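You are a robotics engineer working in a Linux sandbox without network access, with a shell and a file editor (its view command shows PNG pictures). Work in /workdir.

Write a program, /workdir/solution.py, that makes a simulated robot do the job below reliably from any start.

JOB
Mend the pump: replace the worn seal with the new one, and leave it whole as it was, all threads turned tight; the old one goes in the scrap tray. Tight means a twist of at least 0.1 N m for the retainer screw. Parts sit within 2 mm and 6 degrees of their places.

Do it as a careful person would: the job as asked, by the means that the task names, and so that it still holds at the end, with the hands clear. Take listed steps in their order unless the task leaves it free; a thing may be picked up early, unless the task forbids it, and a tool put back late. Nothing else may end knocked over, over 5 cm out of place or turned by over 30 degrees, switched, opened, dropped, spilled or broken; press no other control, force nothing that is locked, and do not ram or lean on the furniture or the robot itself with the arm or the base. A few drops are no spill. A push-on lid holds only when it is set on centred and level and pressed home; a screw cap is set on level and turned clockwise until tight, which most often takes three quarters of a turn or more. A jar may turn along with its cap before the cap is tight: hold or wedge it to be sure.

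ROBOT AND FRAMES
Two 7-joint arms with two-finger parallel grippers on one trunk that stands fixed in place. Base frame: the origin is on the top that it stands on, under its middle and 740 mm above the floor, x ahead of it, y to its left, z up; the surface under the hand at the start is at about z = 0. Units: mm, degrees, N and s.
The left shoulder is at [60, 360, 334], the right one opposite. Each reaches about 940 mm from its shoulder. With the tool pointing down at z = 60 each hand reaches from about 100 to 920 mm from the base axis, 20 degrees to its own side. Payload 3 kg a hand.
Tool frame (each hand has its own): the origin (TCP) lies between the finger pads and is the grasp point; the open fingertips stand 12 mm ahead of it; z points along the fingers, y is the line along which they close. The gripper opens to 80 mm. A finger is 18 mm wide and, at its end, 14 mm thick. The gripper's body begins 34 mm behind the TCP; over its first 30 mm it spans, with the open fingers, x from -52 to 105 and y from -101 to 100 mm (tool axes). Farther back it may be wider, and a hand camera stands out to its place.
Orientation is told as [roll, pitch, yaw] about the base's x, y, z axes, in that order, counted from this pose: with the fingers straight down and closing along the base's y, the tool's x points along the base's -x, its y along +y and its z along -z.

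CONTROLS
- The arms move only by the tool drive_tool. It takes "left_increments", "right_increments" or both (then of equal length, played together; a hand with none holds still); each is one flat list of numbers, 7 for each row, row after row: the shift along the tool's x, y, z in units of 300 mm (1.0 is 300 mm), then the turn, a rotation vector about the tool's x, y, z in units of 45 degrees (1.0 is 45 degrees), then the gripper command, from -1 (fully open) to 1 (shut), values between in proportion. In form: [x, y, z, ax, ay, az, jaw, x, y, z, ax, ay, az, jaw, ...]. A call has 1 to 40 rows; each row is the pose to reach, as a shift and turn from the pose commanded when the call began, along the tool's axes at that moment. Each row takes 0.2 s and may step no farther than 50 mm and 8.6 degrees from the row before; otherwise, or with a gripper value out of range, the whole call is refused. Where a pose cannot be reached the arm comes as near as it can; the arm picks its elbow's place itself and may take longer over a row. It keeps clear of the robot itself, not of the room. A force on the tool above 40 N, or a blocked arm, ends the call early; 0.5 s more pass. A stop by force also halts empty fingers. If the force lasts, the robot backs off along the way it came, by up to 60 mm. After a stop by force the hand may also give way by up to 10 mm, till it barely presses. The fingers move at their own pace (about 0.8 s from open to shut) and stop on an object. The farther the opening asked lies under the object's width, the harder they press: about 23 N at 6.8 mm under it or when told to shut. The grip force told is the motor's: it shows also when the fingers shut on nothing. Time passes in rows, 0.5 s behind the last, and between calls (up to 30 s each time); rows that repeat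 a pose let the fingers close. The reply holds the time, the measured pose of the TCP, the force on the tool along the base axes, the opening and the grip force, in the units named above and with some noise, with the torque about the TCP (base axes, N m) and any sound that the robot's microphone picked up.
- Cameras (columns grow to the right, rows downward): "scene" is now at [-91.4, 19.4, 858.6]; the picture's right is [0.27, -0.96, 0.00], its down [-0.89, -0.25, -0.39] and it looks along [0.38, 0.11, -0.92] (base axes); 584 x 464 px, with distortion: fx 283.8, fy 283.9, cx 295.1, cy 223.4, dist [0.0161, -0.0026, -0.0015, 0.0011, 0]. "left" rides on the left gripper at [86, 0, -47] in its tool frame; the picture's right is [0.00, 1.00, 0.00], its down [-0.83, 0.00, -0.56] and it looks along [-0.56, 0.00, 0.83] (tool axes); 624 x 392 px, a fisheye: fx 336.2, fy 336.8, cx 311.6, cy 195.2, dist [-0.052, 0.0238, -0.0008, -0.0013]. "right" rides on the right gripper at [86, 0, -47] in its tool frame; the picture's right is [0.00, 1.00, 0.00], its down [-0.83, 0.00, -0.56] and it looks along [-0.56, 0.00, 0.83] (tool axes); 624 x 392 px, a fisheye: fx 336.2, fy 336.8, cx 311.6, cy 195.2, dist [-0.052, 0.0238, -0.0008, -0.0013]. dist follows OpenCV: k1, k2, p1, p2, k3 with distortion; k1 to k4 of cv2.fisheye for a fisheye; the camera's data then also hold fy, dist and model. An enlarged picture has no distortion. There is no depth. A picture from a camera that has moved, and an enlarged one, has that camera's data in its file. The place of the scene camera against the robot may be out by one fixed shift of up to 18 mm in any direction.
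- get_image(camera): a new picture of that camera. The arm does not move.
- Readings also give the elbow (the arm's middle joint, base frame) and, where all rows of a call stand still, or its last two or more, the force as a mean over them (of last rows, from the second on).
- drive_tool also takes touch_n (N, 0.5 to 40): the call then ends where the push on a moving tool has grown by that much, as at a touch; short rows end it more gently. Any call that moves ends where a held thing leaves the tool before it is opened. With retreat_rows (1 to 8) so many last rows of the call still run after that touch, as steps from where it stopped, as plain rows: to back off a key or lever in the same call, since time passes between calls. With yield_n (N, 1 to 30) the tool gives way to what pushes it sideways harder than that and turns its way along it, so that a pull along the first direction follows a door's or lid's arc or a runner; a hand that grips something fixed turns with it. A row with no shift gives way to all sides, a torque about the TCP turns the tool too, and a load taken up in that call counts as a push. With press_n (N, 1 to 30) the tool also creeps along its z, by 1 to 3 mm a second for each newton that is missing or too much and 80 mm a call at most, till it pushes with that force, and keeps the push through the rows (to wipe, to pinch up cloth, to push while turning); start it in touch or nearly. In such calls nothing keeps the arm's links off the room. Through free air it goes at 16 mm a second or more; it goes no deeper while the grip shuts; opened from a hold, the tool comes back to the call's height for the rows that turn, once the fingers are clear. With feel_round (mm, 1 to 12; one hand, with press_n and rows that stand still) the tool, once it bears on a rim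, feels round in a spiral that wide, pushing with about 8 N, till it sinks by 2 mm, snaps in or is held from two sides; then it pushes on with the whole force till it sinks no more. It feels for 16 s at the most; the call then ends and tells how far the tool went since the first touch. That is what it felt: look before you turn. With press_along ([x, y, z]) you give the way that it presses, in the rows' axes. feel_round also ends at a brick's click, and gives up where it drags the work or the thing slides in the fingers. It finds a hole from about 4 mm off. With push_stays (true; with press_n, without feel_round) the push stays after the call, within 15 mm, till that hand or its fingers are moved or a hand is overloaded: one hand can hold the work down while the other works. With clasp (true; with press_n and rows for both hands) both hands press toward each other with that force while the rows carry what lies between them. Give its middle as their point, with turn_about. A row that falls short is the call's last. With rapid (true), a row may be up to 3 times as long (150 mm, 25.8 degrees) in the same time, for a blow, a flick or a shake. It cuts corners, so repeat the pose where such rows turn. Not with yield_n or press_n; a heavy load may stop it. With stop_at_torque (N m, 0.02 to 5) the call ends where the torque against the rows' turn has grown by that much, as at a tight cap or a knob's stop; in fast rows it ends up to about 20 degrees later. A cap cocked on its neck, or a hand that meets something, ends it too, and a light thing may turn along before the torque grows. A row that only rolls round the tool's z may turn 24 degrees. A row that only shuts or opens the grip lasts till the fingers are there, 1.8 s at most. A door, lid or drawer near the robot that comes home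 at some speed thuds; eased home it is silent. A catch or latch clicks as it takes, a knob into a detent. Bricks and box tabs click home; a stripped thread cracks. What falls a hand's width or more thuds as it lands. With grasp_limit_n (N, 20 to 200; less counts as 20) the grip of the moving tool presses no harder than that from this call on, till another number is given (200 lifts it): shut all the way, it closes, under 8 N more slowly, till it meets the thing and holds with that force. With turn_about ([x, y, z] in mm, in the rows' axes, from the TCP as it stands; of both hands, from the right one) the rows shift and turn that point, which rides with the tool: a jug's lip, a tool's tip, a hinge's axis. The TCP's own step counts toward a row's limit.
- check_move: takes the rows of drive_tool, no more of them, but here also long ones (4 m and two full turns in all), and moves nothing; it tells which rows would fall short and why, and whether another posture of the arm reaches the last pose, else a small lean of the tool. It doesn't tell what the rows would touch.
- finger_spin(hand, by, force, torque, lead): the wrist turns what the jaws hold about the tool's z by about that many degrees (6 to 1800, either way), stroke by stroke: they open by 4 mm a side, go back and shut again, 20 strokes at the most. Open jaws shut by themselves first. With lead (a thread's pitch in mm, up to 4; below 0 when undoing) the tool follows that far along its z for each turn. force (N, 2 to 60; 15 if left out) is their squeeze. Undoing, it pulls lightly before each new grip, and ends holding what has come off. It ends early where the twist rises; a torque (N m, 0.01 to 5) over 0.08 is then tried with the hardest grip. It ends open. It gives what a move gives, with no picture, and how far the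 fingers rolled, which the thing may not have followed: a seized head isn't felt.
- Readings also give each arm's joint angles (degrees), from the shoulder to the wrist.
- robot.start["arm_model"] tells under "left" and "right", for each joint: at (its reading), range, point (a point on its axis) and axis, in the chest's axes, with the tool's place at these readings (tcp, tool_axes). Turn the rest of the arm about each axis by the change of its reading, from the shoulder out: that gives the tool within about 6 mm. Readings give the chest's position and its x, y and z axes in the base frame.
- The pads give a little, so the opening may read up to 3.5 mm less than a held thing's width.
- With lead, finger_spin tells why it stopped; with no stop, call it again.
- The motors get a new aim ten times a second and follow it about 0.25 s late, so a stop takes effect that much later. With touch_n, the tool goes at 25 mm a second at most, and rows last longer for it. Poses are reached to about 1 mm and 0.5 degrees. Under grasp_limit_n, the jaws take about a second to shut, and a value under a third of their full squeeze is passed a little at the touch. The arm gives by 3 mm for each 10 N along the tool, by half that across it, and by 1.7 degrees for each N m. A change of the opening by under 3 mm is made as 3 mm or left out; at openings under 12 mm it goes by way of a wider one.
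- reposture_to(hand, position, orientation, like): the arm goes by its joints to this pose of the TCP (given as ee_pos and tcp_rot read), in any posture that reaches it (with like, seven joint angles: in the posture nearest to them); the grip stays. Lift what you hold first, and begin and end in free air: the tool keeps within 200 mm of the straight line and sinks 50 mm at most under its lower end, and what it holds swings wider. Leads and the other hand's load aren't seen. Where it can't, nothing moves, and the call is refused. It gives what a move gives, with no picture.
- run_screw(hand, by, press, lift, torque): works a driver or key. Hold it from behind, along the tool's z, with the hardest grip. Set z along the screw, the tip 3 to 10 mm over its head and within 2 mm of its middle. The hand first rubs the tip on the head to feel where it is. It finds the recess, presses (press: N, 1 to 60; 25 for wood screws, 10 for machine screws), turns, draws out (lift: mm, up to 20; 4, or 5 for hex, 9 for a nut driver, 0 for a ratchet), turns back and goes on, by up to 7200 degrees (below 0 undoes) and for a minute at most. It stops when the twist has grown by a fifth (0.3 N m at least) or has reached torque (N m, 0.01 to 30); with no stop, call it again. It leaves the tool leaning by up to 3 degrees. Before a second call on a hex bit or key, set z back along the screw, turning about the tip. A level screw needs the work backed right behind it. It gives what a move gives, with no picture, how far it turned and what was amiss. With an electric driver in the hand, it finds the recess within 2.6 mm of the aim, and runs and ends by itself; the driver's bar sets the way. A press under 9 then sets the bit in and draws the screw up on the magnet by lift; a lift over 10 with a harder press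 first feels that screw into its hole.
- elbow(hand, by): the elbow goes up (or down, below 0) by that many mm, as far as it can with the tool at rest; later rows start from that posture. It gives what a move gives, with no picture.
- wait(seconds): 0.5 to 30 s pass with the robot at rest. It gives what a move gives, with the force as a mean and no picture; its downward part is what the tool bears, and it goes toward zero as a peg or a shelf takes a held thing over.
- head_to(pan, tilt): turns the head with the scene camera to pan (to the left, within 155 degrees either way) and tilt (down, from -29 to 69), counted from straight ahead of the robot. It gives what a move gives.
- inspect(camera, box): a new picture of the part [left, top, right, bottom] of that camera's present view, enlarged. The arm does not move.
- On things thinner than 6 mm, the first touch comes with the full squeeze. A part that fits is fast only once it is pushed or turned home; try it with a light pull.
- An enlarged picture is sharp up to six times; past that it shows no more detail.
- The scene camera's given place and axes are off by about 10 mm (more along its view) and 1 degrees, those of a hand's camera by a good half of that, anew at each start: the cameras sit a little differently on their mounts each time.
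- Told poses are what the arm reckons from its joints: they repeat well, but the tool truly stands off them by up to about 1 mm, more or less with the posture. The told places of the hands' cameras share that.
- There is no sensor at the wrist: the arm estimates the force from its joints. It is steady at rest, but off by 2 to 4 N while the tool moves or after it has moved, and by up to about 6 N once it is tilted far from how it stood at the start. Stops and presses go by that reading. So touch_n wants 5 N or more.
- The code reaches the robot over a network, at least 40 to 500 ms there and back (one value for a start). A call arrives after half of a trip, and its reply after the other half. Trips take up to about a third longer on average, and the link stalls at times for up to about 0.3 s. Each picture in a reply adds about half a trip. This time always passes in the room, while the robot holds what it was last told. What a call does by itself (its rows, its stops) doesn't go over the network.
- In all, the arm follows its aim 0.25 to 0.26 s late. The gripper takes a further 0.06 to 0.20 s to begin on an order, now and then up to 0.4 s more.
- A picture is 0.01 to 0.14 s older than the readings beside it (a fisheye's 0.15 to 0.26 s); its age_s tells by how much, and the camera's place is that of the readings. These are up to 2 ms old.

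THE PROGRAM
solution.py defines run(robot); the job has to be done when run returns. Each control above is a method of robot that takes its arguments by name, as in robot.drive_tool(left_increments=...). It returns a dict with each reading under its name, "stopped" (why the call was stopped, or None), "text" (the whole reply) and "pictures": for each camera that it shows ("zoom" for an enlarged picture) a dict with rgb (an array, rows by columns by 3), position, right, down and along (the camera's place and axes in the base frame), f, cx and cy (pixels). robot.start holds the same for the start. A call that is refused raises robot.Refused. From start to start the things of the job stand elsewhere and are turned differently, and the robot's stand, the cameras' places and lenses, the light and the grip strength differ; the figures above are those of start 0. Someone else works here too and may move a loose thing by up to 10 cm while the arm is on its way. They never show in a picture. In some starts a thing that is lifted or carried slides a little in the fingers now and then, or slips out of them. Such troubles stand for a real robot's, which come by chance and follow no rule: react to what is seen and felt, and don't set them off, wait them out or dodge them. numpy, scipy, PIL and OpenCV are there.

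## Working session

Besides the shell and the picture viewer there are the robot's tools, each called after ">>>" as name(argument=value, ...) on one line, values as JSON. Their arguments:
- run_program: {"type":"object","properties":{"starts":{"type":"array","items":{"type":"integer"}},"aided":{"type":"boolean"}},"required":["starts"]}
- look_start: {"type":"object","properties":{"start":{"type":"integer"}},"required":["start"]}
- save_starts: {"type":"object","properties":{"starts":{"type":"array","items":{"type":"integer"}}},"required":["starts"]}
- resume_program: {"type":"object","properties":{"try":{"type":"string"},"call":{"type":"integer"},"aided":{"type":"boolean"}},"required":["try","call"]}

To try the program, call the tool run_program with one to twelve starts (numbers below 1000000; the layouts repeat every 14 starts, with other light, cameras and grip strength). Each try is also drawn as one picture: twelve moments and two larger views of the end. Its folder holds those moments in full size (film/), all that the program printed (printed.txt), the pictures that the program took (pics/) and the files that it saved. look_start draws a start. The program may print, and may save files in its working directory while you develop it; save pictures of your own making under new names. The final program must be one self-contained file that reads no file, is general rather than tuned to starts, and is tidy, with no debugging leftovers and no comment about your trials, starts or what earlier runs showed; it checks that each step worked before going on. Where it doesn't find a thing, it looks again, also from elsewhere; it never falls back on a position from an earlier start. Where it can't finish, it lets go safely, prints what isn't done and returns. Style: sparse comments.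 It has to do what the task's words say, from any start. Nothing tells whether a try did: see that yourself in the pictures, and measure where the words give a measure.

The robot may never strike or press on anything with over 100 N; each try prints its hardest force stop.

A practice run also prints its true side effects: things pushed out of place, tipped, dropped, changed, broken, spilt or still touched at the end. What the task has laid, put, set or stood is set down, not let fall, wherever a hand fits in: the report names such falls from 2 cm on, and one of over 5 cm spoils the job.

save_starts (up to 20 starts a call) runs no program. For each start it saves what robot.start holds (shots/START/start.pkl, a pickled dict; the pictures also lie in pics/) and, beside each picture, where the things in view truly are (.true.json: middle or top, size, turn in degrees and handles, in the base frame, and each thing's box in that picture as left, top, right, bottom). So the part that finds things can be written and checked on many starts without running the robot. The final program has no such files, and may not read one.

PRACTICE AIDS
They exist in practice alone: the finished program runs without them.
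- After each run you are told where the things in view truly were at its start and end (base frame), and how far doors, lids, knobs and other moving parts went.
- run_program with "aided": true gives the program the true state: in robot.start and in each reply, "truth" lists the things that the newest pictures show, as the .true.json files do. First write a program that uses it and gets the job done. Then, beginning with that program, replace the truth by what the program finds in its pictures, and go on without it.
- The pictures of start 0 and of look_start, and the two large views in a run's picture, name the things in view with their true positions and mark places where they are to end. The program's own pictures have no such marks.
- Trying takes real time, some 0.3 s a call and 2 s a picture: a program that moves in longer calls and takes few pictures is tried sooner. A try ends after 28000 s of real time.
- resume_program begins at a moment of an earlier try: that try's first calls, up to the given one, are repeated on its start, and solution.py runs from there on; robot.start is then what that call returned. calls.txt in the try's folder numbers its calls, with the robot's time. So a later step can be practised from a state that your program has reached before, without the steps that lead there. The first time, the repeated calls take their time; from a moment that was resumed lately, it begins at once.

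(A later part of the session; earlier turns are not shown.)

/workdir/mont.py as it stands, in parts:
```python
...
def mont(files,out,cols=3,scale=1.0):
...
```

```bash
cd /workdir && ls -la . dev runs && cat dev/motion.py
```

```text
.:
total 56
drwxr-xr-x  7 agent agent  4096 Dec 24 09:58 .
drwxr-xr-x 22 root  root   4096 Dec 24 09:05 ..
drwxr-xr-x  2 agent agent  4096 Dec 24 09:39 dev
-rwxr-xr-x  1 agent agent   224 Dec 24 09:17 last.sh
-rw-r--r--  1 agent agent   993 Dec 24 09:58 lg.py
-rw-r--r--  1 agent agent   786 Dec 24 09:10 mont.py
drwxr-xr-x  2 agent agent  4096 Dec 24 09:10 pics
drwxr-xr-x 21 agent agent  4096 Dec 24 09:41 runs
drwxr-xr-x 16 agent agent  4096 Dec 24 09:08 shots
-rw-r--r--  1 agent agent 15080 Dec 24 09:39 solution.py
drwxr-xr-x  3 agent agent  4096 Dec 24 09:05 start0

dev:
total 68
drwxr-xr-x 2 agent agent 4096 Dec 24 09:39 .
drwxr-xr-x 7 agent agent 4096 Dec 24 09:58 ..
-rw-r--r-- 1 agent agent 1634 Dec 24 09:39 debug.py
-rw-r--r-- 1 agent agent 1019 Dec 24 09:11 e1.py
-rw-r--r-- 1 agent agent  963 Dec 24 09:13 e2.py
-rw-r--r-- 1 agent agent 1070 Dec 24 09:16 e3.py
-rw-r--r-- 1 agent agent  975 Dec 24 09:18 e4.py
-rw-r--r-- 1 agent agent  834 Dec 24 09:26 e5.py
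-rw-r--r-- 1 agent agent 1999 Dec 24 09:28 e6.py
-rw-r--r-- 1 agent agent  366 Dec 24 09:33 e7.py
-rw-r--r-- 1 agent agent 5736 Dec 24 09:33 lib0.py
-rw-r--r-- 1 agent agent 5043 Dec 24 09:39 motion.py
-rw-r--r-- 1 agent agent 8403 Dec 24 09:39 t1.py

runs:
total 84
drwxr-xr-x 21 agent agent 4096 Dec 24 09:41 .
drwxr-xr-x  7 agent agent 4096 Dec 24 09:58 ..
drwxr-xr-x  3 agent agent 4096 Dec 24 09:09 002_start1
drwxr-xr-x  4 agent agent 4096 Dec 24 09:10 003_start11
drwxr-xr-x  4 agent agent 4096 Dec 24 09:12 004_start3
drwxr-xr-x  4 agent agent 4096 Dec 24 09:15 005_start5
drwxr-xr-x  4 agent agent 4096 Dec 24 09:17 006_start5
drwxr-xr-x  4 agent agent 4096 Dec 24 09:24 007_start5
drwxr-xr-x  4 agent agent 4096 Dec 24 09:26 008_start12
drwxr-xr-x  4 agent agent 4096 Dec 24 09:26 008_start2
drwxr-xr-x  4 agent agent 4096 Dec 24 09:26 008_start3
drwxr-xr-x  4 agent agent 4096 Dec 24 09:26 008_start8
drwxr-xr-x  4 agent agent 4096 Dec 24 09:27 009_start2
drwxr-xr-x  4 agent agent 4096 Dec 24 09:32 010_start5
drwxr-xr-x  4 agent agent 4096 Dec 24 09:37 011_start5
drwxr-xr-x  4 agent agent 4096 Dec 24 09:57 012_start0
drwxr-xr-x  4 agent agent 4096 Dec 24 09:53 012_start1
drwxr-xr-x  4 agent agent 4096 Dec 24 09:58 012_start11
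drwxr-xr-x  4 agent agent 4096 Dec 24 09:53 012_start12
drwxr-xr-x  4 agent agent 4096 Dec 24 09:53 012_start2
drwxr-xr-x  4 agent agent 4096 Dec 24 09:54 012_start7
import numpy as np
import cv2
from scipy.optimize import least_squares
from scipy.spatial.transform import Rotation as Rot

UP = np.array([0.0, 0.0, 1.0])
DOWN = np.diag([-1.0, 1.0, -1.0])


class Trouble(Exception):
    """A step did not work and cannot be put right."""


def vec(*a):
    return np.array(a, float)


def at_height(p, z):
    return vec(p[0], p[1], z)


def heading(deg):
    return vec(np.cos(np.radians(deg)), np.sin(np.radians(deg)), 0)


def bearing(v):
    return float(np.degrees(np.arctan2(v[1], v[0])))


def wrap(deg, period=360):
    return (deg + period / 2) % period - period / 2


def frame(yaw, pitch=0.0, roll=0.0):
    return Rot.from_euler("xyz", [roll, pitch, yaw], degrees=True).as_matrix() @ DOWN


def angles(R):
    return Rot.from_matrix(R @ DOWN).as_euler("xyz", degrees=True)


class Link:
    """The robot's controls and its newest readings."""

    def __init__(self, robot):
        self.robot = robot
        self.now = robot.start

    def __call__(self, name, **args):
        reply = getattr(self.robot, name)(**args)
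        if "left_ee_pos" in reply:
            self.now = reply
        return reply


class Arm:
    def __init__(self, link, side):
        self.link, self.side = link, side
        self.model = link.robot.start["arm_model"][side]
        self.chest = vec(*link.now["chest position"])
        self.shoulder = self.chest + self.model["point"][0]
        self.opening = 80.0

    def read(self, name):
        return np.array(self.link.now[f"{self.side}_{name}"], float)

    p = property(lambda self: self.read("ee_pos"))
    R = property(lambda self: frame(*self.read("tcp_rot")[::-1]))
    q = property(lambda self: self.read("joint angles"))
    gap = property(lambda self: float(self.read("finger_gap")))

    def pose_at(self, q):
        m, R, t = self.model, np.eye(3), self.chest
        for axis, point, turn in zip(m["axis"], np.array(m["point"]), np.subtract(q, m["at"])):
            S = Rot.from_rotvec(np.radians(turn) * np.array(axis)).as_matrix()
            t, R = t + R @ (point - S @ point), R @ S
        return R @ m["tcp"] + t, Rot.from_matrix(R @ np.transpose(m["tool_axes"])).as_matrix()

    def play(self, poses, **options):
        """Sends poses as rows; returns why the move stopped, if it did."""
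        poses = list(poses)
        while poses:
            p0, R0, rows = self.p, self.R, []
            while poses and len(rows) < 40:
                turn = Rot.from_matrix(R0.T @ poses[0][1]).as_rotvec(degrees=True)
                if np.linalg.norm(turn) > 170:
                    break
                rows.append([*(R0.T @ (poses.pop(0)[0] - p0) / 300), *(turn / 45), 1 - self.opening / 40])
            reply = self.link("drive_tool", **{f"{self.side}_increments": np.ravel(rows).tolist()}, **options)
            if reply["stopped"]:
                return reply["stopped"]
            if poses and "out of reach" in reply["text"]:
                return "out of reach"
        return None

    def follow(self, way, step=40.0, rest=1, **options):
        p, R, legs = self.p, self.R, []
        for p1, R1 in way:
            turn = Rot.from_matrix(R.T @ R1).as_rotvec()
            rows = max(np.linalg.norm(p1 - p) / step, np.degrees(np.linalg.norm(turn)) / 7.5, 1e-3)
            legs.append((p, R, p1 - p, turn, rows))
            p, R = p1, R1
        ends = np.cumsum([0] + [leg[4] for leg in legs])
        pace = np.ones(int(np.ceil(ends[-1])))
        if step > 10 and ends[-1] > 1:
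            pace = np.r_[0.5, pace[1:], 0.5]
        poses = []
        for s in np.cumsum(pace) / pace.sum() * ends[-1]:
            k = int(np.clip(np.searchsorted(ends, s) - 1, 0, len(legs) - 1))
            p, R, shift, turn, rows = legs[k]
            u = (s - ends[k]) / rows
            poses.append((p + shift * u, R @ Rot.from_rotvec(turn * u).as_matrix()))
        return self.play(poses + poses[-1:] * rest, **options)

    def go(self, p, R=None, **options):
        return self.follow([(np.array(p, float), self.R if R is None else R)], **options)

    def rise(self, by, **options):
        return self.go(self.p + UP * by, **options)

    def settle(self, p, R, within=0.4, tries=3):
        for _ in range(tries):
            if np.linalg.norm(self.p - p) < within:
                break
            self.go(p, R, step=8, rest=0)

    def grip(self, opening, **options):
        self.opening = opening
        self.play([(self.p, self.R)], **options)

    def press(self, force, seconds, **options):
        return self.play([(self.p, self.R)] * round(seconds * 5), press_n=force, **options)

    def joint_way(self, *postures):
        q, way = self.q, []
        for q1 in np.array(postures, float):
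            way += [self.pose_at(q + (q1 - q) * k / 8) for k in range(1, 9)]
            q = q1
        return way

    def reposture(self, q):
        p, R = self.pose_at(q)
        self.link("reposture_to", hand=self.side, position=p.tolist(), orientation=angles(R).tolist(),
                  like=[float(a) for a in q])
```

```bash
cd /workdir && cat dev/debug.py && cat dev/t1.py && cat lg.py && cat last.sh && cat mont.py
```

```text
# ---- development only
import traceback, pickle
_call = Link.__call__
DBG = dict(n=0, truth={}, prev={})
def _logged(self, name, **args):
    DBG["n"] += 1
    try:
        o = _call(self, name, **args)
    except self.robot.Refused as e:
        print(DBG["n"], name, "REFUSED", e); raise
    for t in o.get("truth") or []:
        DBG["truth"][t["name"]] = t
    h = args.get("hand") or ("left" if "left_increments" in args else "right" if "right_increments" in args else None)
    if h and name != "check_move":
        extra = [l[:160] for l in o["text"].split("\n") if not l.startswith(("clock","left_","right_","chest","head pan","stopped in","stops so far")) and "joints allow" not in l]
        opts = {k: v for k, v in args.items() if not k.endswith("increments") and k not in ("hand","position","orientation","like")}
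        print(DBG["n"], name[:5], h[0], o["clock"], o[h+"_ee_pos"], o[h+"_tcp_rot"], "F", o[h+"_contact_force"], "Tz", o[h+"_ft_torque"][2], "g", o[h+"_finger_gap"], o[h+"_grasp_force"], "q", [round(x) for x in o[h+"_joint angles"]], opts or "", str(o["stopped"] or "")[:110], extra or "")
    elif name in ("inspect", "get_image"):
        print(DBG["n"], name, args.get("camera"))
    ch = []
    for t in o.get("truth") or []:
        if "shaft" in t["name"]: continue
        s = (t.get("centre") or t.get("top"), t.get("yaw"), t.get("tilt")) if "now" not in t else t["now"]
        key = t["name"] + str("top" in t)
        if DBG["prev"].get(key) != s: ch.append(f"{t['name'][:14]} {s}")
        DBG["prev"][key] = s
    if ch: print("      T:", "; ".join(ch))
    return o
Link.__call__ = _logged

def project(pic,P):
    P=np.atleast_2d(np.array(P,float)); A=np.array([pic["right"],pic["down"],pic["along"]])
    c=(P-pic["position"])@A.T
    r=np.hypot(c[:,0],c[:,1]); t=np.arctan2(r,c[:,2]); k=pic["dist"]
    s=t*(1+k[0]*t**2+k[1]*t**4+k[2]*t**6+k[3]*t**8)/np.maximum(r,1e-9); xy=c[:,:2]*s[:,None]
    return xy*[pic["f"],pic.get("fy",pic["f"])]+[pic["cx"],pic["cy"]]
SHOTS=[]
def keep(tag,a,pic):
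    SHOTS.append(dict(tag=tag,side=a.side,p=a.p,R=a.R,gap=a.gap,pic=pic,n=DBG["n"],truth=dict(DBG["truth"])))
def zoom(a,P,rad,tag):
    p,R=a.p,a.R
    c=dict(position=p+R@[86,0,-47],right=R@[0,1,0],down=R@[-.8275,0,-.5615],along=R@[-.5615,0,.8275],f=336.2,cx=311.6,cy=195.2,dist=[-0.052,0.0238,-0.0008,-0.0013])
    u,v=project(c,P)[0]; r=max(52,min(195,336*rad/np.linalg.norm(np.array(P)-c["position"])))
    u=np.clip(u,r,624-r); v=np.clip(v,r,392-r)
    keep(tag,a,a.link("inspect",camera=a.side,box=[int(x) for x in (u-r,v-r,u+r,v+r)])["pictures"]["zoom"])
def wide(a,tag,cam=None):
    cam=cam or a.side
    keep(tag,a,a.link("get_image",camera=cam)["pictures"][cam])
def T(name):
    t=DBG["truth"][name]; return vec(*(t.get("centre") or t["top"]))
PARK=[15,-50,0,115,0,160,-45]; MID=[30,-20,0,120,0,80,-100]
def main(robot):
    link=Link(robot); L,Rt=Arm(link,"left"),Arm(link,"right")
    for t in robot.start["truth"]: DBG["truth"][t["name"]]=t
    C=at_height(T("finned cylinder"),0); W=frame(120); top=C+UP*154
    def over(a,p,R,z):
        s=a.follow([(at_height(a.p,max(z,a.p[2])),a.R),(at_height(p,max(z,p[2])),R),(p,R)])
        if s: print("!!!! carry stopped",s); wide(a,"lost"); link("wait",seconds=1); wide(a,"lost","scene"); raise Trouble(s)
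    def lower(a,p,R,steps=(12,6,3)):
        for d in steps: a.go(p+UP*d,R,step=5,rest=0)
    def held(a,w,name):
        if abs(a.gap-w)>4: print("!!!! not held",name,a.gap); wide(a,"lost"); return False
        return True
    def take(name,dz,w,opening,lift,tag,rad,**grip):
        for k in range(3):
            L.opening=min(80,w+22)
            over(L,T(name)+UP*(dz+100),W,200); wide(L,tag+"_wide")
            L.go(T(name)+UP*(dz+45),W); zoom(L,T(name),rad,tag+"_near")
            if DBG["truth"][name]["tilt"]>20: raise Trouble("tipped "+name)
            p=T(name)+UP*dz
            L.go(p+UP*4,W,step=12,rest=0); L.go(p,W,step=4,rest=0); L.settle(p,W,0.6,1)
            L.grip(opening,**grip); zoom(L,T(name),rad,tag+"_grip")
            L.rise(10,step=1.5,rest=0); L.rise(lift-10,step=6)
            zoom(L,L.p-UP*(dz+10),rad+15,tag+"_up")
            if held(L,w,name): return
        raise Trouble(name)
    def put(p,dz,opening,R=W,z=200):
        over(L,p+UP*(dz+10),R,z)
        L.go(p+UP*(dz-4),R,step=1.5,touch_n=5,rest=0)
        L.grip(opening); L.rise(50,step=12)
    def views(a,specs):
        for yaw,d,pitch,side in specs:
            R=frame(yaw,pitch); a.go(top-R@[0,side,d],R,rest=2); zoom(a,top,42,"cal")
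    keep("scene",L,link("inspect",camera="scene",box=[130,120,480,400])["pictures"]["zoom"])
    Rt.go(C+[150,-100,350],frame(30))
    views(Rt,[(30,150,0,0),(90,70,0,50),(120,60,20,0),(180,70,0,0),(180,140,-15,-40)])
    AWAY=vec(450,-450,380)
    Rt.go(AWAY,frame(60))
    L.follow(L.joint_way(MID))
    views(L,[(-90,150,0,0),(-180,140,-15,-40),(-180,70,0,0),(-240,60,20,0),(-260,70,0,50)])
    CS,RS=C+[230,-190,0],C+[160,-30,0]
    take("finned cylinder",7,57,0,55,"cyl",48,grasp_limit_n=200)
    put(CS,31,80)
    over(L,C+UP*200,W,200); zoom(L,C+UP*138,32,"stack")
    L.rise(100); L.follow(L.joint_way(MID,PARK)); L.reposture(PARK)
    Rt.follow([(vec(400,-150,380),frame(100)),(vec(280,60,350),frame(180)),(vec(250,260,330),frame(180))]); wide(Rt,"drv_wide")
    wide(Rt,"parked","scene")
    E="electric cross screwdriver"
    for k in range(3):
        D=at_height(T(E),0); G=frame(270+DBG["truth"][E]["yaw"]); Rt.opening=80
        Rt.go(D+UP*275,G); zoom(Rt,D+UP*226,45,"drv_near")
        D=at_height(T(E),0); G=frame(270+DBG["truth"][E]["yaw"])
        Rt.go(D+UP*240,G); Rt.go(D+UP*198,G,step=12); Rt.settle(D+UP*198,G,0.7,1)
        Rt.grip(0,grasp_limit_n=200); zoom(Rt,Rt.p-UP*150,45,"drv_grip")
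        Rt.rise(80,step=8); zoom(Rt,Rt.p-UP*190,60,"drv_up")
        if held(Rt,42,E): break
        if DBG["truth"][E]["tilt"]>20: raise Trouble("tipped driver")
    V=frame(90)
    s=Rt.follow([(D+[15,-80,300],G),(D+[20,-160,450],G),(C+[60,100,450],frame(150))])
    link("elbow",hand="right",by=300)
    def screw(way):
        over(Rt,C+[110,-40,400],V,400); zoom(Rt,Rt.p-UP*180,30,"tip"); wide(Rt,"drv_held")
        Rt.go(C+UP*365,V)
        tip=DBG["truth"][E+" shaft"]; tip=vec(*tip["pivot"]); off=tip-Rt.p; print("tip offset",off)
        head=DBG["truth"]["retainer screw"]; head=at_height(head["centre"],head["foot_top_z"][1])
        lower(Rt,head-off,V,(10,5)); zoom(Rt,C+UP*150,30,"aim")
        Rt.go(head-off-UP*8,V,step=1,touch_n=6,rest=0)
        for k in range(8):
            z=Rt.p[2]; Rt.press(14,2)
            if k and way*(Rt.p[2]-z)<0.3: break
        zoom(Rt,C+UP*150,30,"ran")
        Rt.rise(12,step=2,rest=0); Rt.rise(35,step=6); zoom(Rt,C+UP*160,35,"after")
    screw(+1)
    over(Rt,AWAY+[30,50,0],frame(35),380)
    L.follow(L.joint_way(MID,[70,-18,0,146,0,52,-170]))
    for k in range(4):
        take("seal retainer",12.3,25.4,0,30,"ret",32,grasp_limit_n=25)
        if T("worn seal")[2]<137: break
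        print("!!!! seal came along")
        lower(L,C+UP*151,W,(18,12)); L.go(C+UP*147,W,step=1,touch_n=5); L.grip(45)
    put(RS,20,50); zoom(L,RS+UP*10,32,"ret_down")
    take("worn seal",9,42,40.5,30,"worn",32)
    L.rise(140); L.follow([(vec(360,100,310),frame(175)),(vec(400,350,310),frame(270)),(vec(280,560,310),frame(0))]); wide(L,"tray_wide")
    Y=at_height(T("scrap tray"),4)
    L.go(Y+UP*110,frame(0)); wide(L,"tray_near")
    Y=at_height(T("scrap tray"),4)
    put(Y,13,52,frame(0),100); wide(L,"tray_done")
    L.follow([(vec(280,560,310),frame(0)),(vec(400,350,310),frame(270)),(vec(360,100,310),frame(175)),(C+UP*280,W),(C+UP*195,W)]); zoom(L,C+UP*132,32,"bare")
    take("new seal",9,42,40.5,30,"new",32)
    def fit(name,zc,dz,clear,opening,tag,rad):
        over(L,C+UP*(zc+dz+clear+18),W,200); zoom(L,L.p-UP*(dz+10),rad,tag+"_over")
        off=T(name)-L.p; print("offset",name,off); off[:2]*=np.abs(off[:2])>1.2
        p=C+UP*zc-off
        lower(L,p,W,(clear+8,clear+4,clear+1.5))
        L.go(p-UP*3,W,step=1,touch_n=6,rest=0); print("   short by",L.p[2]-p[2])
        if L.p[2]-p[2]>1.5: L.press(10,2,feel_round=3); print("   short by",L.p[2]-p[2])
        L.grip(opening); L.rise(50,step=10); zoom(L,C+UP*(zc+5),rad,tag+"_set")
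    fit("new seal",134,9,6,56,"new",40)
    take("seal retainer",12.3,25.4,0,30,"ret2",32,grasp_limit_n=25)
    fit("seal retainer",138.8,12.3,12,45,"ret",40)
    S=vec(430,-170,490); az=bearing(S-L.shoulder); SR=frame(az+90); SL=frame(az,-88)
    def switch(sign):
        L.rise(max(0,300-L.p[2]))
        over(Rt,S,SR,400)
        bar=S-UP*94
        L.follow([(bar-heading(az)*190,frame(az-90,0)),(bar-heading(az)*150,frame(az,-45)),(bar-heading(az)*70,SL)])
        L.opening=80; wide(L,"bar_far")
        p=bar-heading(az)*4; g=SR[:,0]*sign
        L.go(p+g*5,SL,step=15); wide(L,"bar_in")
        L.go(p-g*8,SL,step=5,rest=2)
        for d in (12,15,18,20.5): L.go(p-g*d,SL,step=1.5,rest=2)
        L.go(p-g*5,SL,step=5); wide(L,"bar_done")
        L.follow([(bar-heading(az)*70,SL),(bar-heading(az)*150,frame(az,-45)),(vec(420,300,450),frame(-45))])
    switch(+1)
    screw(-1)
    switch(-1)
    L.follow(L.joint_way(PARK)); L.reposture(PARK)
    Rt.follow([(C+[60,100,450],frame(150)),(D+[20,-160,450],G),(D+[15,-80,300],G),(D+UP*285,G)]); zoom(Rt,Rt.p-UP*200,70,"block")
    off=vec(*DBG["truth"][E+" shaft"]["pivot"])-Rt.p; B=at_height(T("tool block"),70)-off
    lower(Rt,B,G,(10,4)); Rt.go(B-UP*68,G,step=4,touch_n=6)
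    Rt.grip(80); Rt.rise(80,step=15); wide(Rt,"drv_back")
    Rt.follow([(D+[15,-80,300],G),(C+[100,100,380],frame(150))]); link("elbow",hand="right",by=300)
    Rt.go(AWAY,frame(60))
    L.follow(L.joint_way(MID,[70,-18,0,146,0,52,-170]))
    take("finned cylinder",7,57,0,30,"cyl2",48,grasp_limit_n=200)
    fit("finned cylinder",134,7,41,80,"cyl",55)
    L.rise(100); wide(L,"end","scene")
def run(robot):
    try: main(robot)
    except Exception: print(traceback.format_exc()[-500:])
    pickle.dump(SHOTS,open("shots.pkl","wb"))
    print("."*1500)
import sys,re
d=sys.argv[1]; rng=[tuple(map(int,r.split('-'))) for r in sys.argv[2].split(',')]
keep=sys.argv[3].split(',') if len(sys.argv)>3 else None
n=0
for l in open(f'/workdir/runs/{d}/printed.txt'):
    l=l.rstrip()
    m=re.match(r'(\d+) ',l)
    if m: n=int(m.group(1))
    if not any(a<=n<=b for a,b in rng) or l.startswith('....'): continue
    if re.match(r'\d+ (inspect|get_image)',l): continue
    if l.startswith('      T:') and keep is not None:
        it=[x for x in l[9:].split('; ') if any(k in x for k in keep)]
        if not it: continue
        l='     T: '+'; '.join(it)
    l=re.sub(r'stopped in row (\d+) \(.*? hand\): (the force on the tool )?',r'STOP\1 ',l)
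    l=l.replace('changed by as much as was asked','touch'); l=re.sub(r'; the commanded pose.*?( \[|$)',r'\1',l)
    l=re.sub(r'(left|right) hand out of reach, approached as far as the arm can','OOR',l)
    l=l.replace('.0,',',').replace('.0]',']').replace(', ',',').replace('drive ','')
    print(l[:260])
#!/bin/bash
# usage: last.sh cols scale [first]
d=$(ls -d /workdir/runs/* | tail -1); d=${d#/workdir/}
cd /workdir; python3 mont.py pics/m.png ${1:-3} ${2:-0.8} $(ls $d/pics/*.png | grep -v 000_ | tail -n ${3:-100})
echo $d
import sys
from PIL import Image, ImageDraw
def mont(files,out,cols=3,scale=1.0):
    ims=[Image.open(f).convert('RGB') if isinstance(f,str) else Image.fromarray(f) for f in files]
    if scale!=1: ims=[i.resize((int(i.width*scale),int(i.height*scale)),Image.LANCZOS) for i in ims]
    w=max(i.width for i in ims);h=max(i.height for i in ims)
    cols=min(cols,len(ims))
    rows=(len(ims)+cols-1)//cols
    W=Image.new('RGB',(w*cols,h*rows))
    d=ImageDraw.Draw(W)
    for k,i in enumerate(ims):
        W.paste(i,(k%cols*w,k//cols*h))
        if isinstance(files[k],str): d.text((k%cols*w+3,k//cols*h+3),files[k].replace('runs/','').replace('/pics',''),fill=(255,255,0))
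    W.save(out)
if __name__=='__main__':
    mont(sys.argv[4:],sys.argv[1],int(sys.argv[2]),float(sys.argv[3]))
```

```bash
cd /workdir && cat dev/lib0.py && python3 -c "
import pickle
s=pickle.load(open('shots/0/start.pkl','rb'))
print(s.keys()); print(s['arm_model'])
" && cat shots/0/pics/*scene*.true.json | python3 -c "
import json,sys
for t in json.load(sys.stdin): print(t)
"; ls shots/0 shots/0/pics
```

```text
import numpy as np, cv2, pickle
from scipy.spatial.transform import Rotation as Rot
DOWN = np.diag([-1.0, 1.0, -1.0])
def rot(rpy): return Rot.from_euler("xyz", rpy, degrees=True).as_matrix() @ DOWN
def rpy(R): return Rot.from_matrix(R @ DOWN).as_euler("xyz", degrees=True)
def yawR(y): return rot([0,0,y])
class Bot:
    def __init__(s, robot):
        s.r = robot; s.last = robot.start
        s.jaw = {h: (1.0 if s.last[h+"_grasp_force"]>2 else max(-1,1-s.last[h+"_finger_gap"]/40)) for h in ("left","right")}
        s.n=0
    def call(s, name, show=None, **kw):
        out = getattr(s.r, name)(**kw); s.n+=1
        if "left_ee_pos" in out: s.last = out
        if show: s.show(show, name, out)
        return out
    def show(s, h, tag="", out=None):
        o = out or s.last
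        extra=[l for l in o["text"].split("\n") if not l.startswith(("clock","left_","right_","chest","head pan")) and "joints allow" not in l]
        print(s.n, tag, h, "t",o["clock"], o[h+"_ee_pos"], o[h+"_tcp_rot"], "F",o[h+"_contact_force"], "gap",o[h+"_finger_gap"], o[h+"_grasp_force"], "q",[round(x) for x in o[h+"_joint angles"]], str(o["stopped"] or "")[:70], [e for e in extra if not e.startswith("stopped in")] or "")
    def pose(s, h): return np.array(s.last[h+"_ee_pos"],float), rot(s.last[h+"_tcp_rot"])
    def rows(s,h,p=None,R=None,gap=None,step=30,astep=7,hold=0):
        p0,R0=s.pose(h)
        p=p0 if p is None else np.array(p,float); R=R0 if R is None else R
        if gap is not None: s.jaw[h]=float(np.clip(1-gap/40,-1,1))
        d=R0.T@(p-p0); w=np.degrees(Rot.from_matrix(R0.T@R).as_rotvec())
        n=int(max(1,np.ceil(np.linalg.norm(d)/step),np.ceil(np.linalg.norm(w)/astep)))
        n=min(n,40-hold)
        rows=[]
        for k in list(range(1,n+1))+[n]*hold: rows+=list(d*k/n/300)+list(w*k/n/45)+[float(np.clip(s.jaw[h],-1,1))]
        return [float(x) for x in rows]
    def move(s,h,p=None,R=None,gap=None,step=30,astep=7,hold=0,quiet=False,**kw):
        return s.call("drive_tool", show=None if quiet else h, **{h+"_increments":s.rows(h,p,R,gap,step,astep,hold)}, **kw)
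    def rel(s,h,d,**kw):
        return s.move(h,s.pose(h)[0]+np.array(d,float),**kw)
    def check(s,h,p,R):
        o=s.call("check_move", **{h+"_increments":s.rows(h,p,R)}); print("check",h,p,rpy(R).round(),o["text"]); return o
    def pic(s,cam):
        o=s.call("get_image",camera=cam); s.truth=o.get("truth"); return o["pictures"][cam]
    def zoom(s,cam,box):
        o=s.call("inspect",camera=cam,box=[int(b) for b in box]); s.truth=o.get("truth"); return o["pictures"]["zoom"]
    def tell(s):
        for t in s.truth or []:
            if not t["name"].startswith(("cup","scrap","returned","cross")): print("    ",t["name"][:32],[t.get(k) for k in ("centre","yaw","tilt","now") if k in t])
def fk(start, h, q, frames=False):
    m=start["arm_model"][h]; R=np.eye(3); t=np.zeros(3); pts=[]
    for a,p,q0,qi in zip(m["axis"],m["point"],m["at"],q):
        p=np.array(p); Ri=Rot.from_rotvec(np.radians(qi-q0)*np.array(a)/np.linalg.norm(a)).as_matrix()
        pts.append(R@p+t+[0,0,334])
        t=t+R@(p-Ri@p); R=R@Ri
    out=R@np.array(m["tcp"])+t+[0,0,334], R@np.array(m["tool_axes"]).T
    return (out+(np.array(pts),)) if frames else out
def goq(b,h,q):
    p,R=fk(b.r.start,h,q)
    return b.call("reposture_to",show=h,hand=h,position=[float(x) for x in p],orientation=[float(x) for x in rpy(R)],like=[float(x) for x in q])

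def fine(b,h,p,R,**kw):
    b.move(h,p,R,hold=1,quiet=True,**kw); return b.move(h,p,R,hold=1)
def project(pic,P):
    P=np.atleast_2d(np.array(P,float)); A=np.array([pic["right"],pic["down"],pic["along"]])
    c=(P-pic["position"])@A.T
    if pic.get("model")=="fisheye":
        r=np.hypot(c[:,0],c[:,1]); t=np.arctan2(r,c[:,2]); k=pic["dist"]
        s=t*(1+k[0]*t**2+k[1]*t**4+k[2]*t**6+k[3]*t**8)/np.maximum(r,1e-9); xy=c[:,:2]*s[:,None]
    else: xy=c[:,:2]/c[:,2:]
    return xy*[pic["f"],pic.get("fy",pic["f"])]+[pic["cx"],pic["cy"]]
def handcam(b,h):
    p,R=b.pose(h)
    return dict(position=p+R@[86,0,-47],right=R@[0,1,0],down=R@[-.8275,0,-.5615],along=R@[-.5615,0,.8275],f=336.2,cx=311.6,cy=195.2,model="fisheye",dist=[-0.052,0.0238,-0.0008,-0.0013])
def zoomat(b,h,P,rad):
    c=handcam(b,h); u,v=project(c,P)[0]; r=max(52,min(195,336*rad/np.linalg.norm(np.array(P)-c["position"])))
    u=np.clip(u,r,624-r); v=np.clip(v,r,392-r)
    return b.zoom(h,[u-r,v-r,u+r,v+r])
def path(b,h,poses,step=45,astep=8,**kw):
    p0,R0=b.pose(h); seq=[]; p,R=p0,R0
    for q,S in poses:
        q=np.array(q,float); w=Rot.from_matrix(R.T@S).as_rotvec()
        n=int(max(1,np.ceil(np.linalg.norm(q-p)/step),np.ceil(np.degrees(np.linalg.norm(w))/astep)))
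        seq+=[(p+(q-p)*k/n,R@Rot.from_rotvec(w*k/n).as_matrix()) for k in range(1,n+1)]; p,R=q,S
    while seq:
        p0,R0=b.pose(h); rows=[]
        while seq and len(rows)<280:
            w=np.degrees(Rot.from_matrix(R0.T@seq[0][1]).as_rotvec())
            if np.linalg.norm(w)>165: break
            rows+=list(R0.T@(seq.pop(0)[0]-p0)/300)+list(w/45)+[b.jaw[h]]
        o=b.call("drive_tool",show=h,**{h+"_increments":[float(x) for x in rows]},**kw)
    return o
def polar(az,r,z): return [60+r*np.cos(np.radians(az)),360+r*np.sin(np.radians(az)),z]
def jpath(b,h,q,n=12):
    q0=np.array(b.last[h+"_joint angles"]); q=np.array(q,float)
    return path(b,h,[fk(b.r.start,h,q0+(q-q0)*k/n) for k in range(1,n+1)])
def run(robot):
    import traceback
    try: main(robot)
    except Exception: print(traceback.format_exc()[-600:])
def tt(b,*names):
    T=b.last.get("truth") or []
    print("     ",[(t["name"][-8:],t["centre"],t.get("tilt"),t.get("now",t.get("yaw")),t.get("foot_top_z")) for t in T if any(n in t["name"] for n in names)])
dict_keys(['stopped', 'text', 'clock', 'left_ee_pos', 'left_tcp_rot', 'left_contact_force', 'left_ft_torque', 'left_finger_gap', 'left_grasp_force', 'left_joint angles', 'left_elbow', 'right_ee_pos', 'right_tcp_rot', 'right_contact_force', 'right_ft_torque', 'right_finger_gap', 'right_grasp_force', 'right_joint angles', 'right_elbow', 'chest position', 'chest axes', 'head pan, tilt', 'pictures', 'arm_model'])
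{'left': {'at': [4.72, -0.17, -0.89, 115.87, -0.03, 64.31, 3.81], 'range': [[-164.0, 164.0], [-99.0, 99.0], [-164.0, 164.0], [6.0, 174.0], [-164.0, 164.0], [-33.0, 179.0], [-209.0, 119.0]], 'point': [[60.0, 360.0, 0.0], [60.0, 360.0, 0.0], [59.1, 360.1, 316.0], [141.4, 354.6, 316.3], [522.3, 329.1, 224.1], [522.3, 329.1, 224.1], [610.1, 323.2, 117.0]], 'axis': [[0.0, 0.0, -1.0], [0.0824, 0.9966, 0.0], [0.0029, -0.0002, -1.0], [0.0668, 0.9978, 0.0], [-0.899, 0.0602, 0.4337], [0.067, 0.9978, 0.0004], [0.0003, -0.0004, 1.0]], 'slides': [False, False, False, False, False, False, False], 'tcp': [610.1, 323.3, 17.0], 'tool_axes': [[-1.0, 0.0005, 0.0003], [0.0005, 1.0, 0.0004], [-0.0003, 0.0004, -1.0]]}, 'right': {'at': [12.78, -2.44, 4.49, 118.56, 0.22, 63.88, 17.15], 'range': [[-164.0, 164.0], [-99.0, 99.0], [-164.0, 164.0], [6.0, 174.0], [-164.0, 164.0], [-33.0, 179.0], [-209.0, 119.0]], 'point': [[60.0, -360.0, 0.0], [60.0, -360.0, 0.0], [46.9, -363.0, 315.7], [125.6, -338.5, 319.2], [489.6, -225.7, 224.2], [489.6, -225.7, 224.2], [573.7, -199.8, 117.2]], 'axis': [[0.0, 0.0, 1.0], [-0.2212, 0.9752, 0.0], [-0.0415, -0.0094, 0.9991], [-0.2967, 0.955, -0.0033], [0.8578, 0.265, -0.4403], [-0.2951, 0.9555, 0.0001], [-0.0001, 0.0, -1.0]], 'slides': [False, False, False, False, False, False, False], 'tcp': [573.7, -199.8, 17.2], 'tool_axes': [[-1.0, -0.0002, 0.0001], [-0.0002, 1.0, 0.0], [-0.0001, 0.0, -1.0]]}}
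time_s
things
shots/0:
pics
start.pkl

shots/0/pics:
000_left.json
000_left.png
000_left.true.json
000_right.json
000_right.png
000_right.true.json
000_scene.json
000_scene.png
000_scene.true.json
```

View /workdir/start0/pics/000_scene.png

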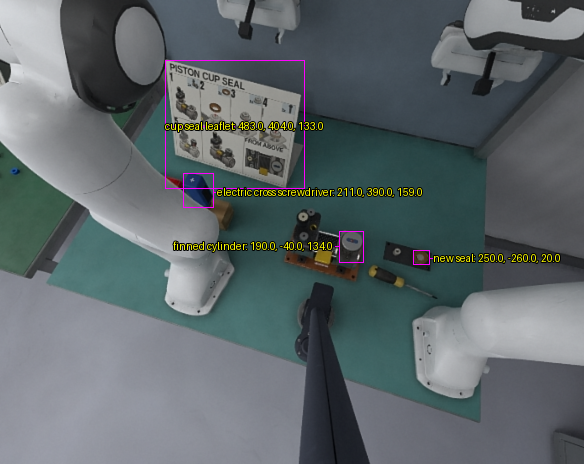

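```bash
cd /workdir && python3 -c "
import json
for t in json.load(open('shots/0/pics/000_scene.true.json'))['things']: print(t)
"; python3 -c "
import pickle
S=pickle.load(open('runs/012_start1/shots.pkl','rb'))
print([(i,s['tag']) for i,s in enumerate(S)])
for k,t in S[-1]['truth'].items(): print(t)
from mont import mont
mont([s['pic']['rgb'] for s in S[:24]],'pics/m.png',6,0.5)
mont([s['pic']['rgb'] for s in S[24:]],'pics/m2.png',6,0.5)
"
```

```text
{'name': 'new seal', 'centre': [250.0, -260.0, 20.0], 'size': [43.0, 43.0, 8.0], 'yaw': -90.0, 'tilt': 0, 'foot_top_z': [16.0, 24.0], 'box': [413, 250, 429, 264]}
{'name': 'finned cylinder', 'centre': [190.0, -40.0, 134.0], 'size': [57.0, 86.0, 48.0], 'yaw': -90.0, 'tilt': 0, 'foot_top_z': [110.0, 158.0], 'box': [339, 231, 363, 262]}
{'name': 'cup seal leaflet', 'centre': [483.0, 404.0, 133.0], 'size': [420.0, 193.0, 265.0], 'yaw': -93.0, 'tilt': 0, 'foot_top_z': [0.0, 265.0], 'box': [165, 60, 304, 188]}
{'name': 'electric cross screwdriver', 'centre': [211.0, 390.0, 159.0], 'size': [42.0, 42.0, 134.0], 'yaw': -90.0, 'tilt': 0, 'foot_top_z': [92.0, 226.0], 'box': [183, 173, 213, 207]}
[(0, 'scene'), (1, 'cal'), (2, 'cal'), (3, 'cal'), (4, 'cal'), (5, 'cal'), (6, 'cal'), (7, 'cal'), (8, 'cal'), (9, 'cal'), (10, 'cal'), (11, 'cyl_wide'), (12, 'cyl_near'), (13, 'cyl_grip'), (14, 'cyl_up'), (15, 'stack'), (16, 'drv_wide'), (17, 'parked'), (18, 'drv_near'), (19, 'drv_grip'), (20, 'drv_up'), (21, 'tip'), (22, 'drv_held'), (23, 'aim'), (24, 'ran'), (25, 'after'), (26, 'ret_wide'), (27, 'ret_near'), (28, 'ret_grip'), (29, 'ret_up'), (30, 'ret_down'), (31, 'worn_wide'), (32, 'worn_near'), (33, 'worn_grip'), (34, 'worn_up'), (35, 'tray_wide'), (36, 'tray_near'), (37, 'tray_done'), (38, 'bare'), (39, 'new_wide'), (40, 'new_near'),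 (41, 'new_grip'), (42, 'new_up'), (43, 'new_over'), (44, 'new_set'), (45, 'ret2_wide'), (46, 'ret2_near'), (47, 'ret2_grip'), (48, 'ret2_up'), (49, 'ret_over'), (50, 'ret_set'), (51, 'bar_far'), (52, 'bar_in'), (53, 'bar_done'), (54, 'lost'), (55, 'lost')]
{'name': 'new seal', 'centre': [190.0, -40.0, 134.0], 'size': [43.0, 43.0, 8.0], 'yaw': -92.0, 'tilt': 0, 'foot_top_z': [130.0, 138.0]}
{'name': 'finned cylinder', 'centre': [421.0, -230.0, 24.0], 'size': [57.0, 86.0, 48.0], 'yaw': -91.0, 'tilt': 0, 'foot_top_z': [0.0, 48.0]}
{'name': 'scrap tray', 'top': [250.0, 600.0, 4.0], 'size': [78.0, 108.0], 'yaw': -180.0}
{'name': 'cup seal leaflet', 'centre': [497.0, 444.0, 133.0], 'size': [420.0, 193.0, 265.0], 'yaw': -79.0, 'tilt': 0, 'foot_top_z': [0.0, 265.0]}
{'name': 'electric cross screwdriver', 'centre': [366.0, -118.0, 404.0], 'size': [42.0, 42.0, 134.0], 'yaw': 154.0, 'tilt': 6, 'foot_top_z': [334.0, 474.0]}
{'name': 'returned twin pump', 'centre': [181.0, 20.0, 120.0], 'size': [188.0, 106.0, 215.0], 'yaw': -90.0, 'tilt': 0, 'foot_top_z': [12.0, 227.0]}
{'name': 'cross screwdriver', 'centre': [132.0, -203.0, 15.0], 'size': [204.0, 34.0, 31.0], 'yaw': -65.0, 'tilt': 0, 'foot_top_z': [0.0, 31.0], 'handles': [[108.0, -152.0, 15.0]]}
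{'name': 'tool block', 'centre': [210.0, 390.0, 35.0], 'size': [105.0, 70.0, 70.0], 'yaw': -90.0, 'tilt': 0, 'foot_top_z': [0.0, 70.0]}
{'name': 'seal retainer', 'centre': [190.0, -40.0, 139.0], 'size': [39.0, 39.0, 15.0], 'yaw': -90.0, 'tilt': 0, 'foot_top_z': [132.0, 147.0]}
{'name': 'worn seal', 'centre': [251.0, 601.0, 8.0], 'size': [43.0, 43.0, 8.0], 'yaw': 145.0, 'tilt': 0, 'foot_top_z': [4.0, 12.0]}
{'name': 'retainer screw', 'centre': [190.0, -40.0, 143.0], 'size': [11.0, 11.0, 26.0], 'yaw': -160.0, 'tilt': 0, 'foot_top_z': [130.0, 156.0]}
{'name': 'way bar (green end pushed in: it drives in; red: o', 'centre': [369.0, -121.0, 353.0], 'moves': 'slides', 'axis': [0.43, 0.9, 0.08], 'now': -5.0, 'shut_open': [-5.0, 5.0]}
{'name': 'electric cross screwdriver shaft', 'centre': [377.0, -114.0, 301.0], 'moves': 'turns', 'axis': [-0.1, -0.04, 0.99], 'pivot': [382.0, -112.0, 252.0], 'now': 5694.0, 'shut_open': [0.0, 360.0]}
```

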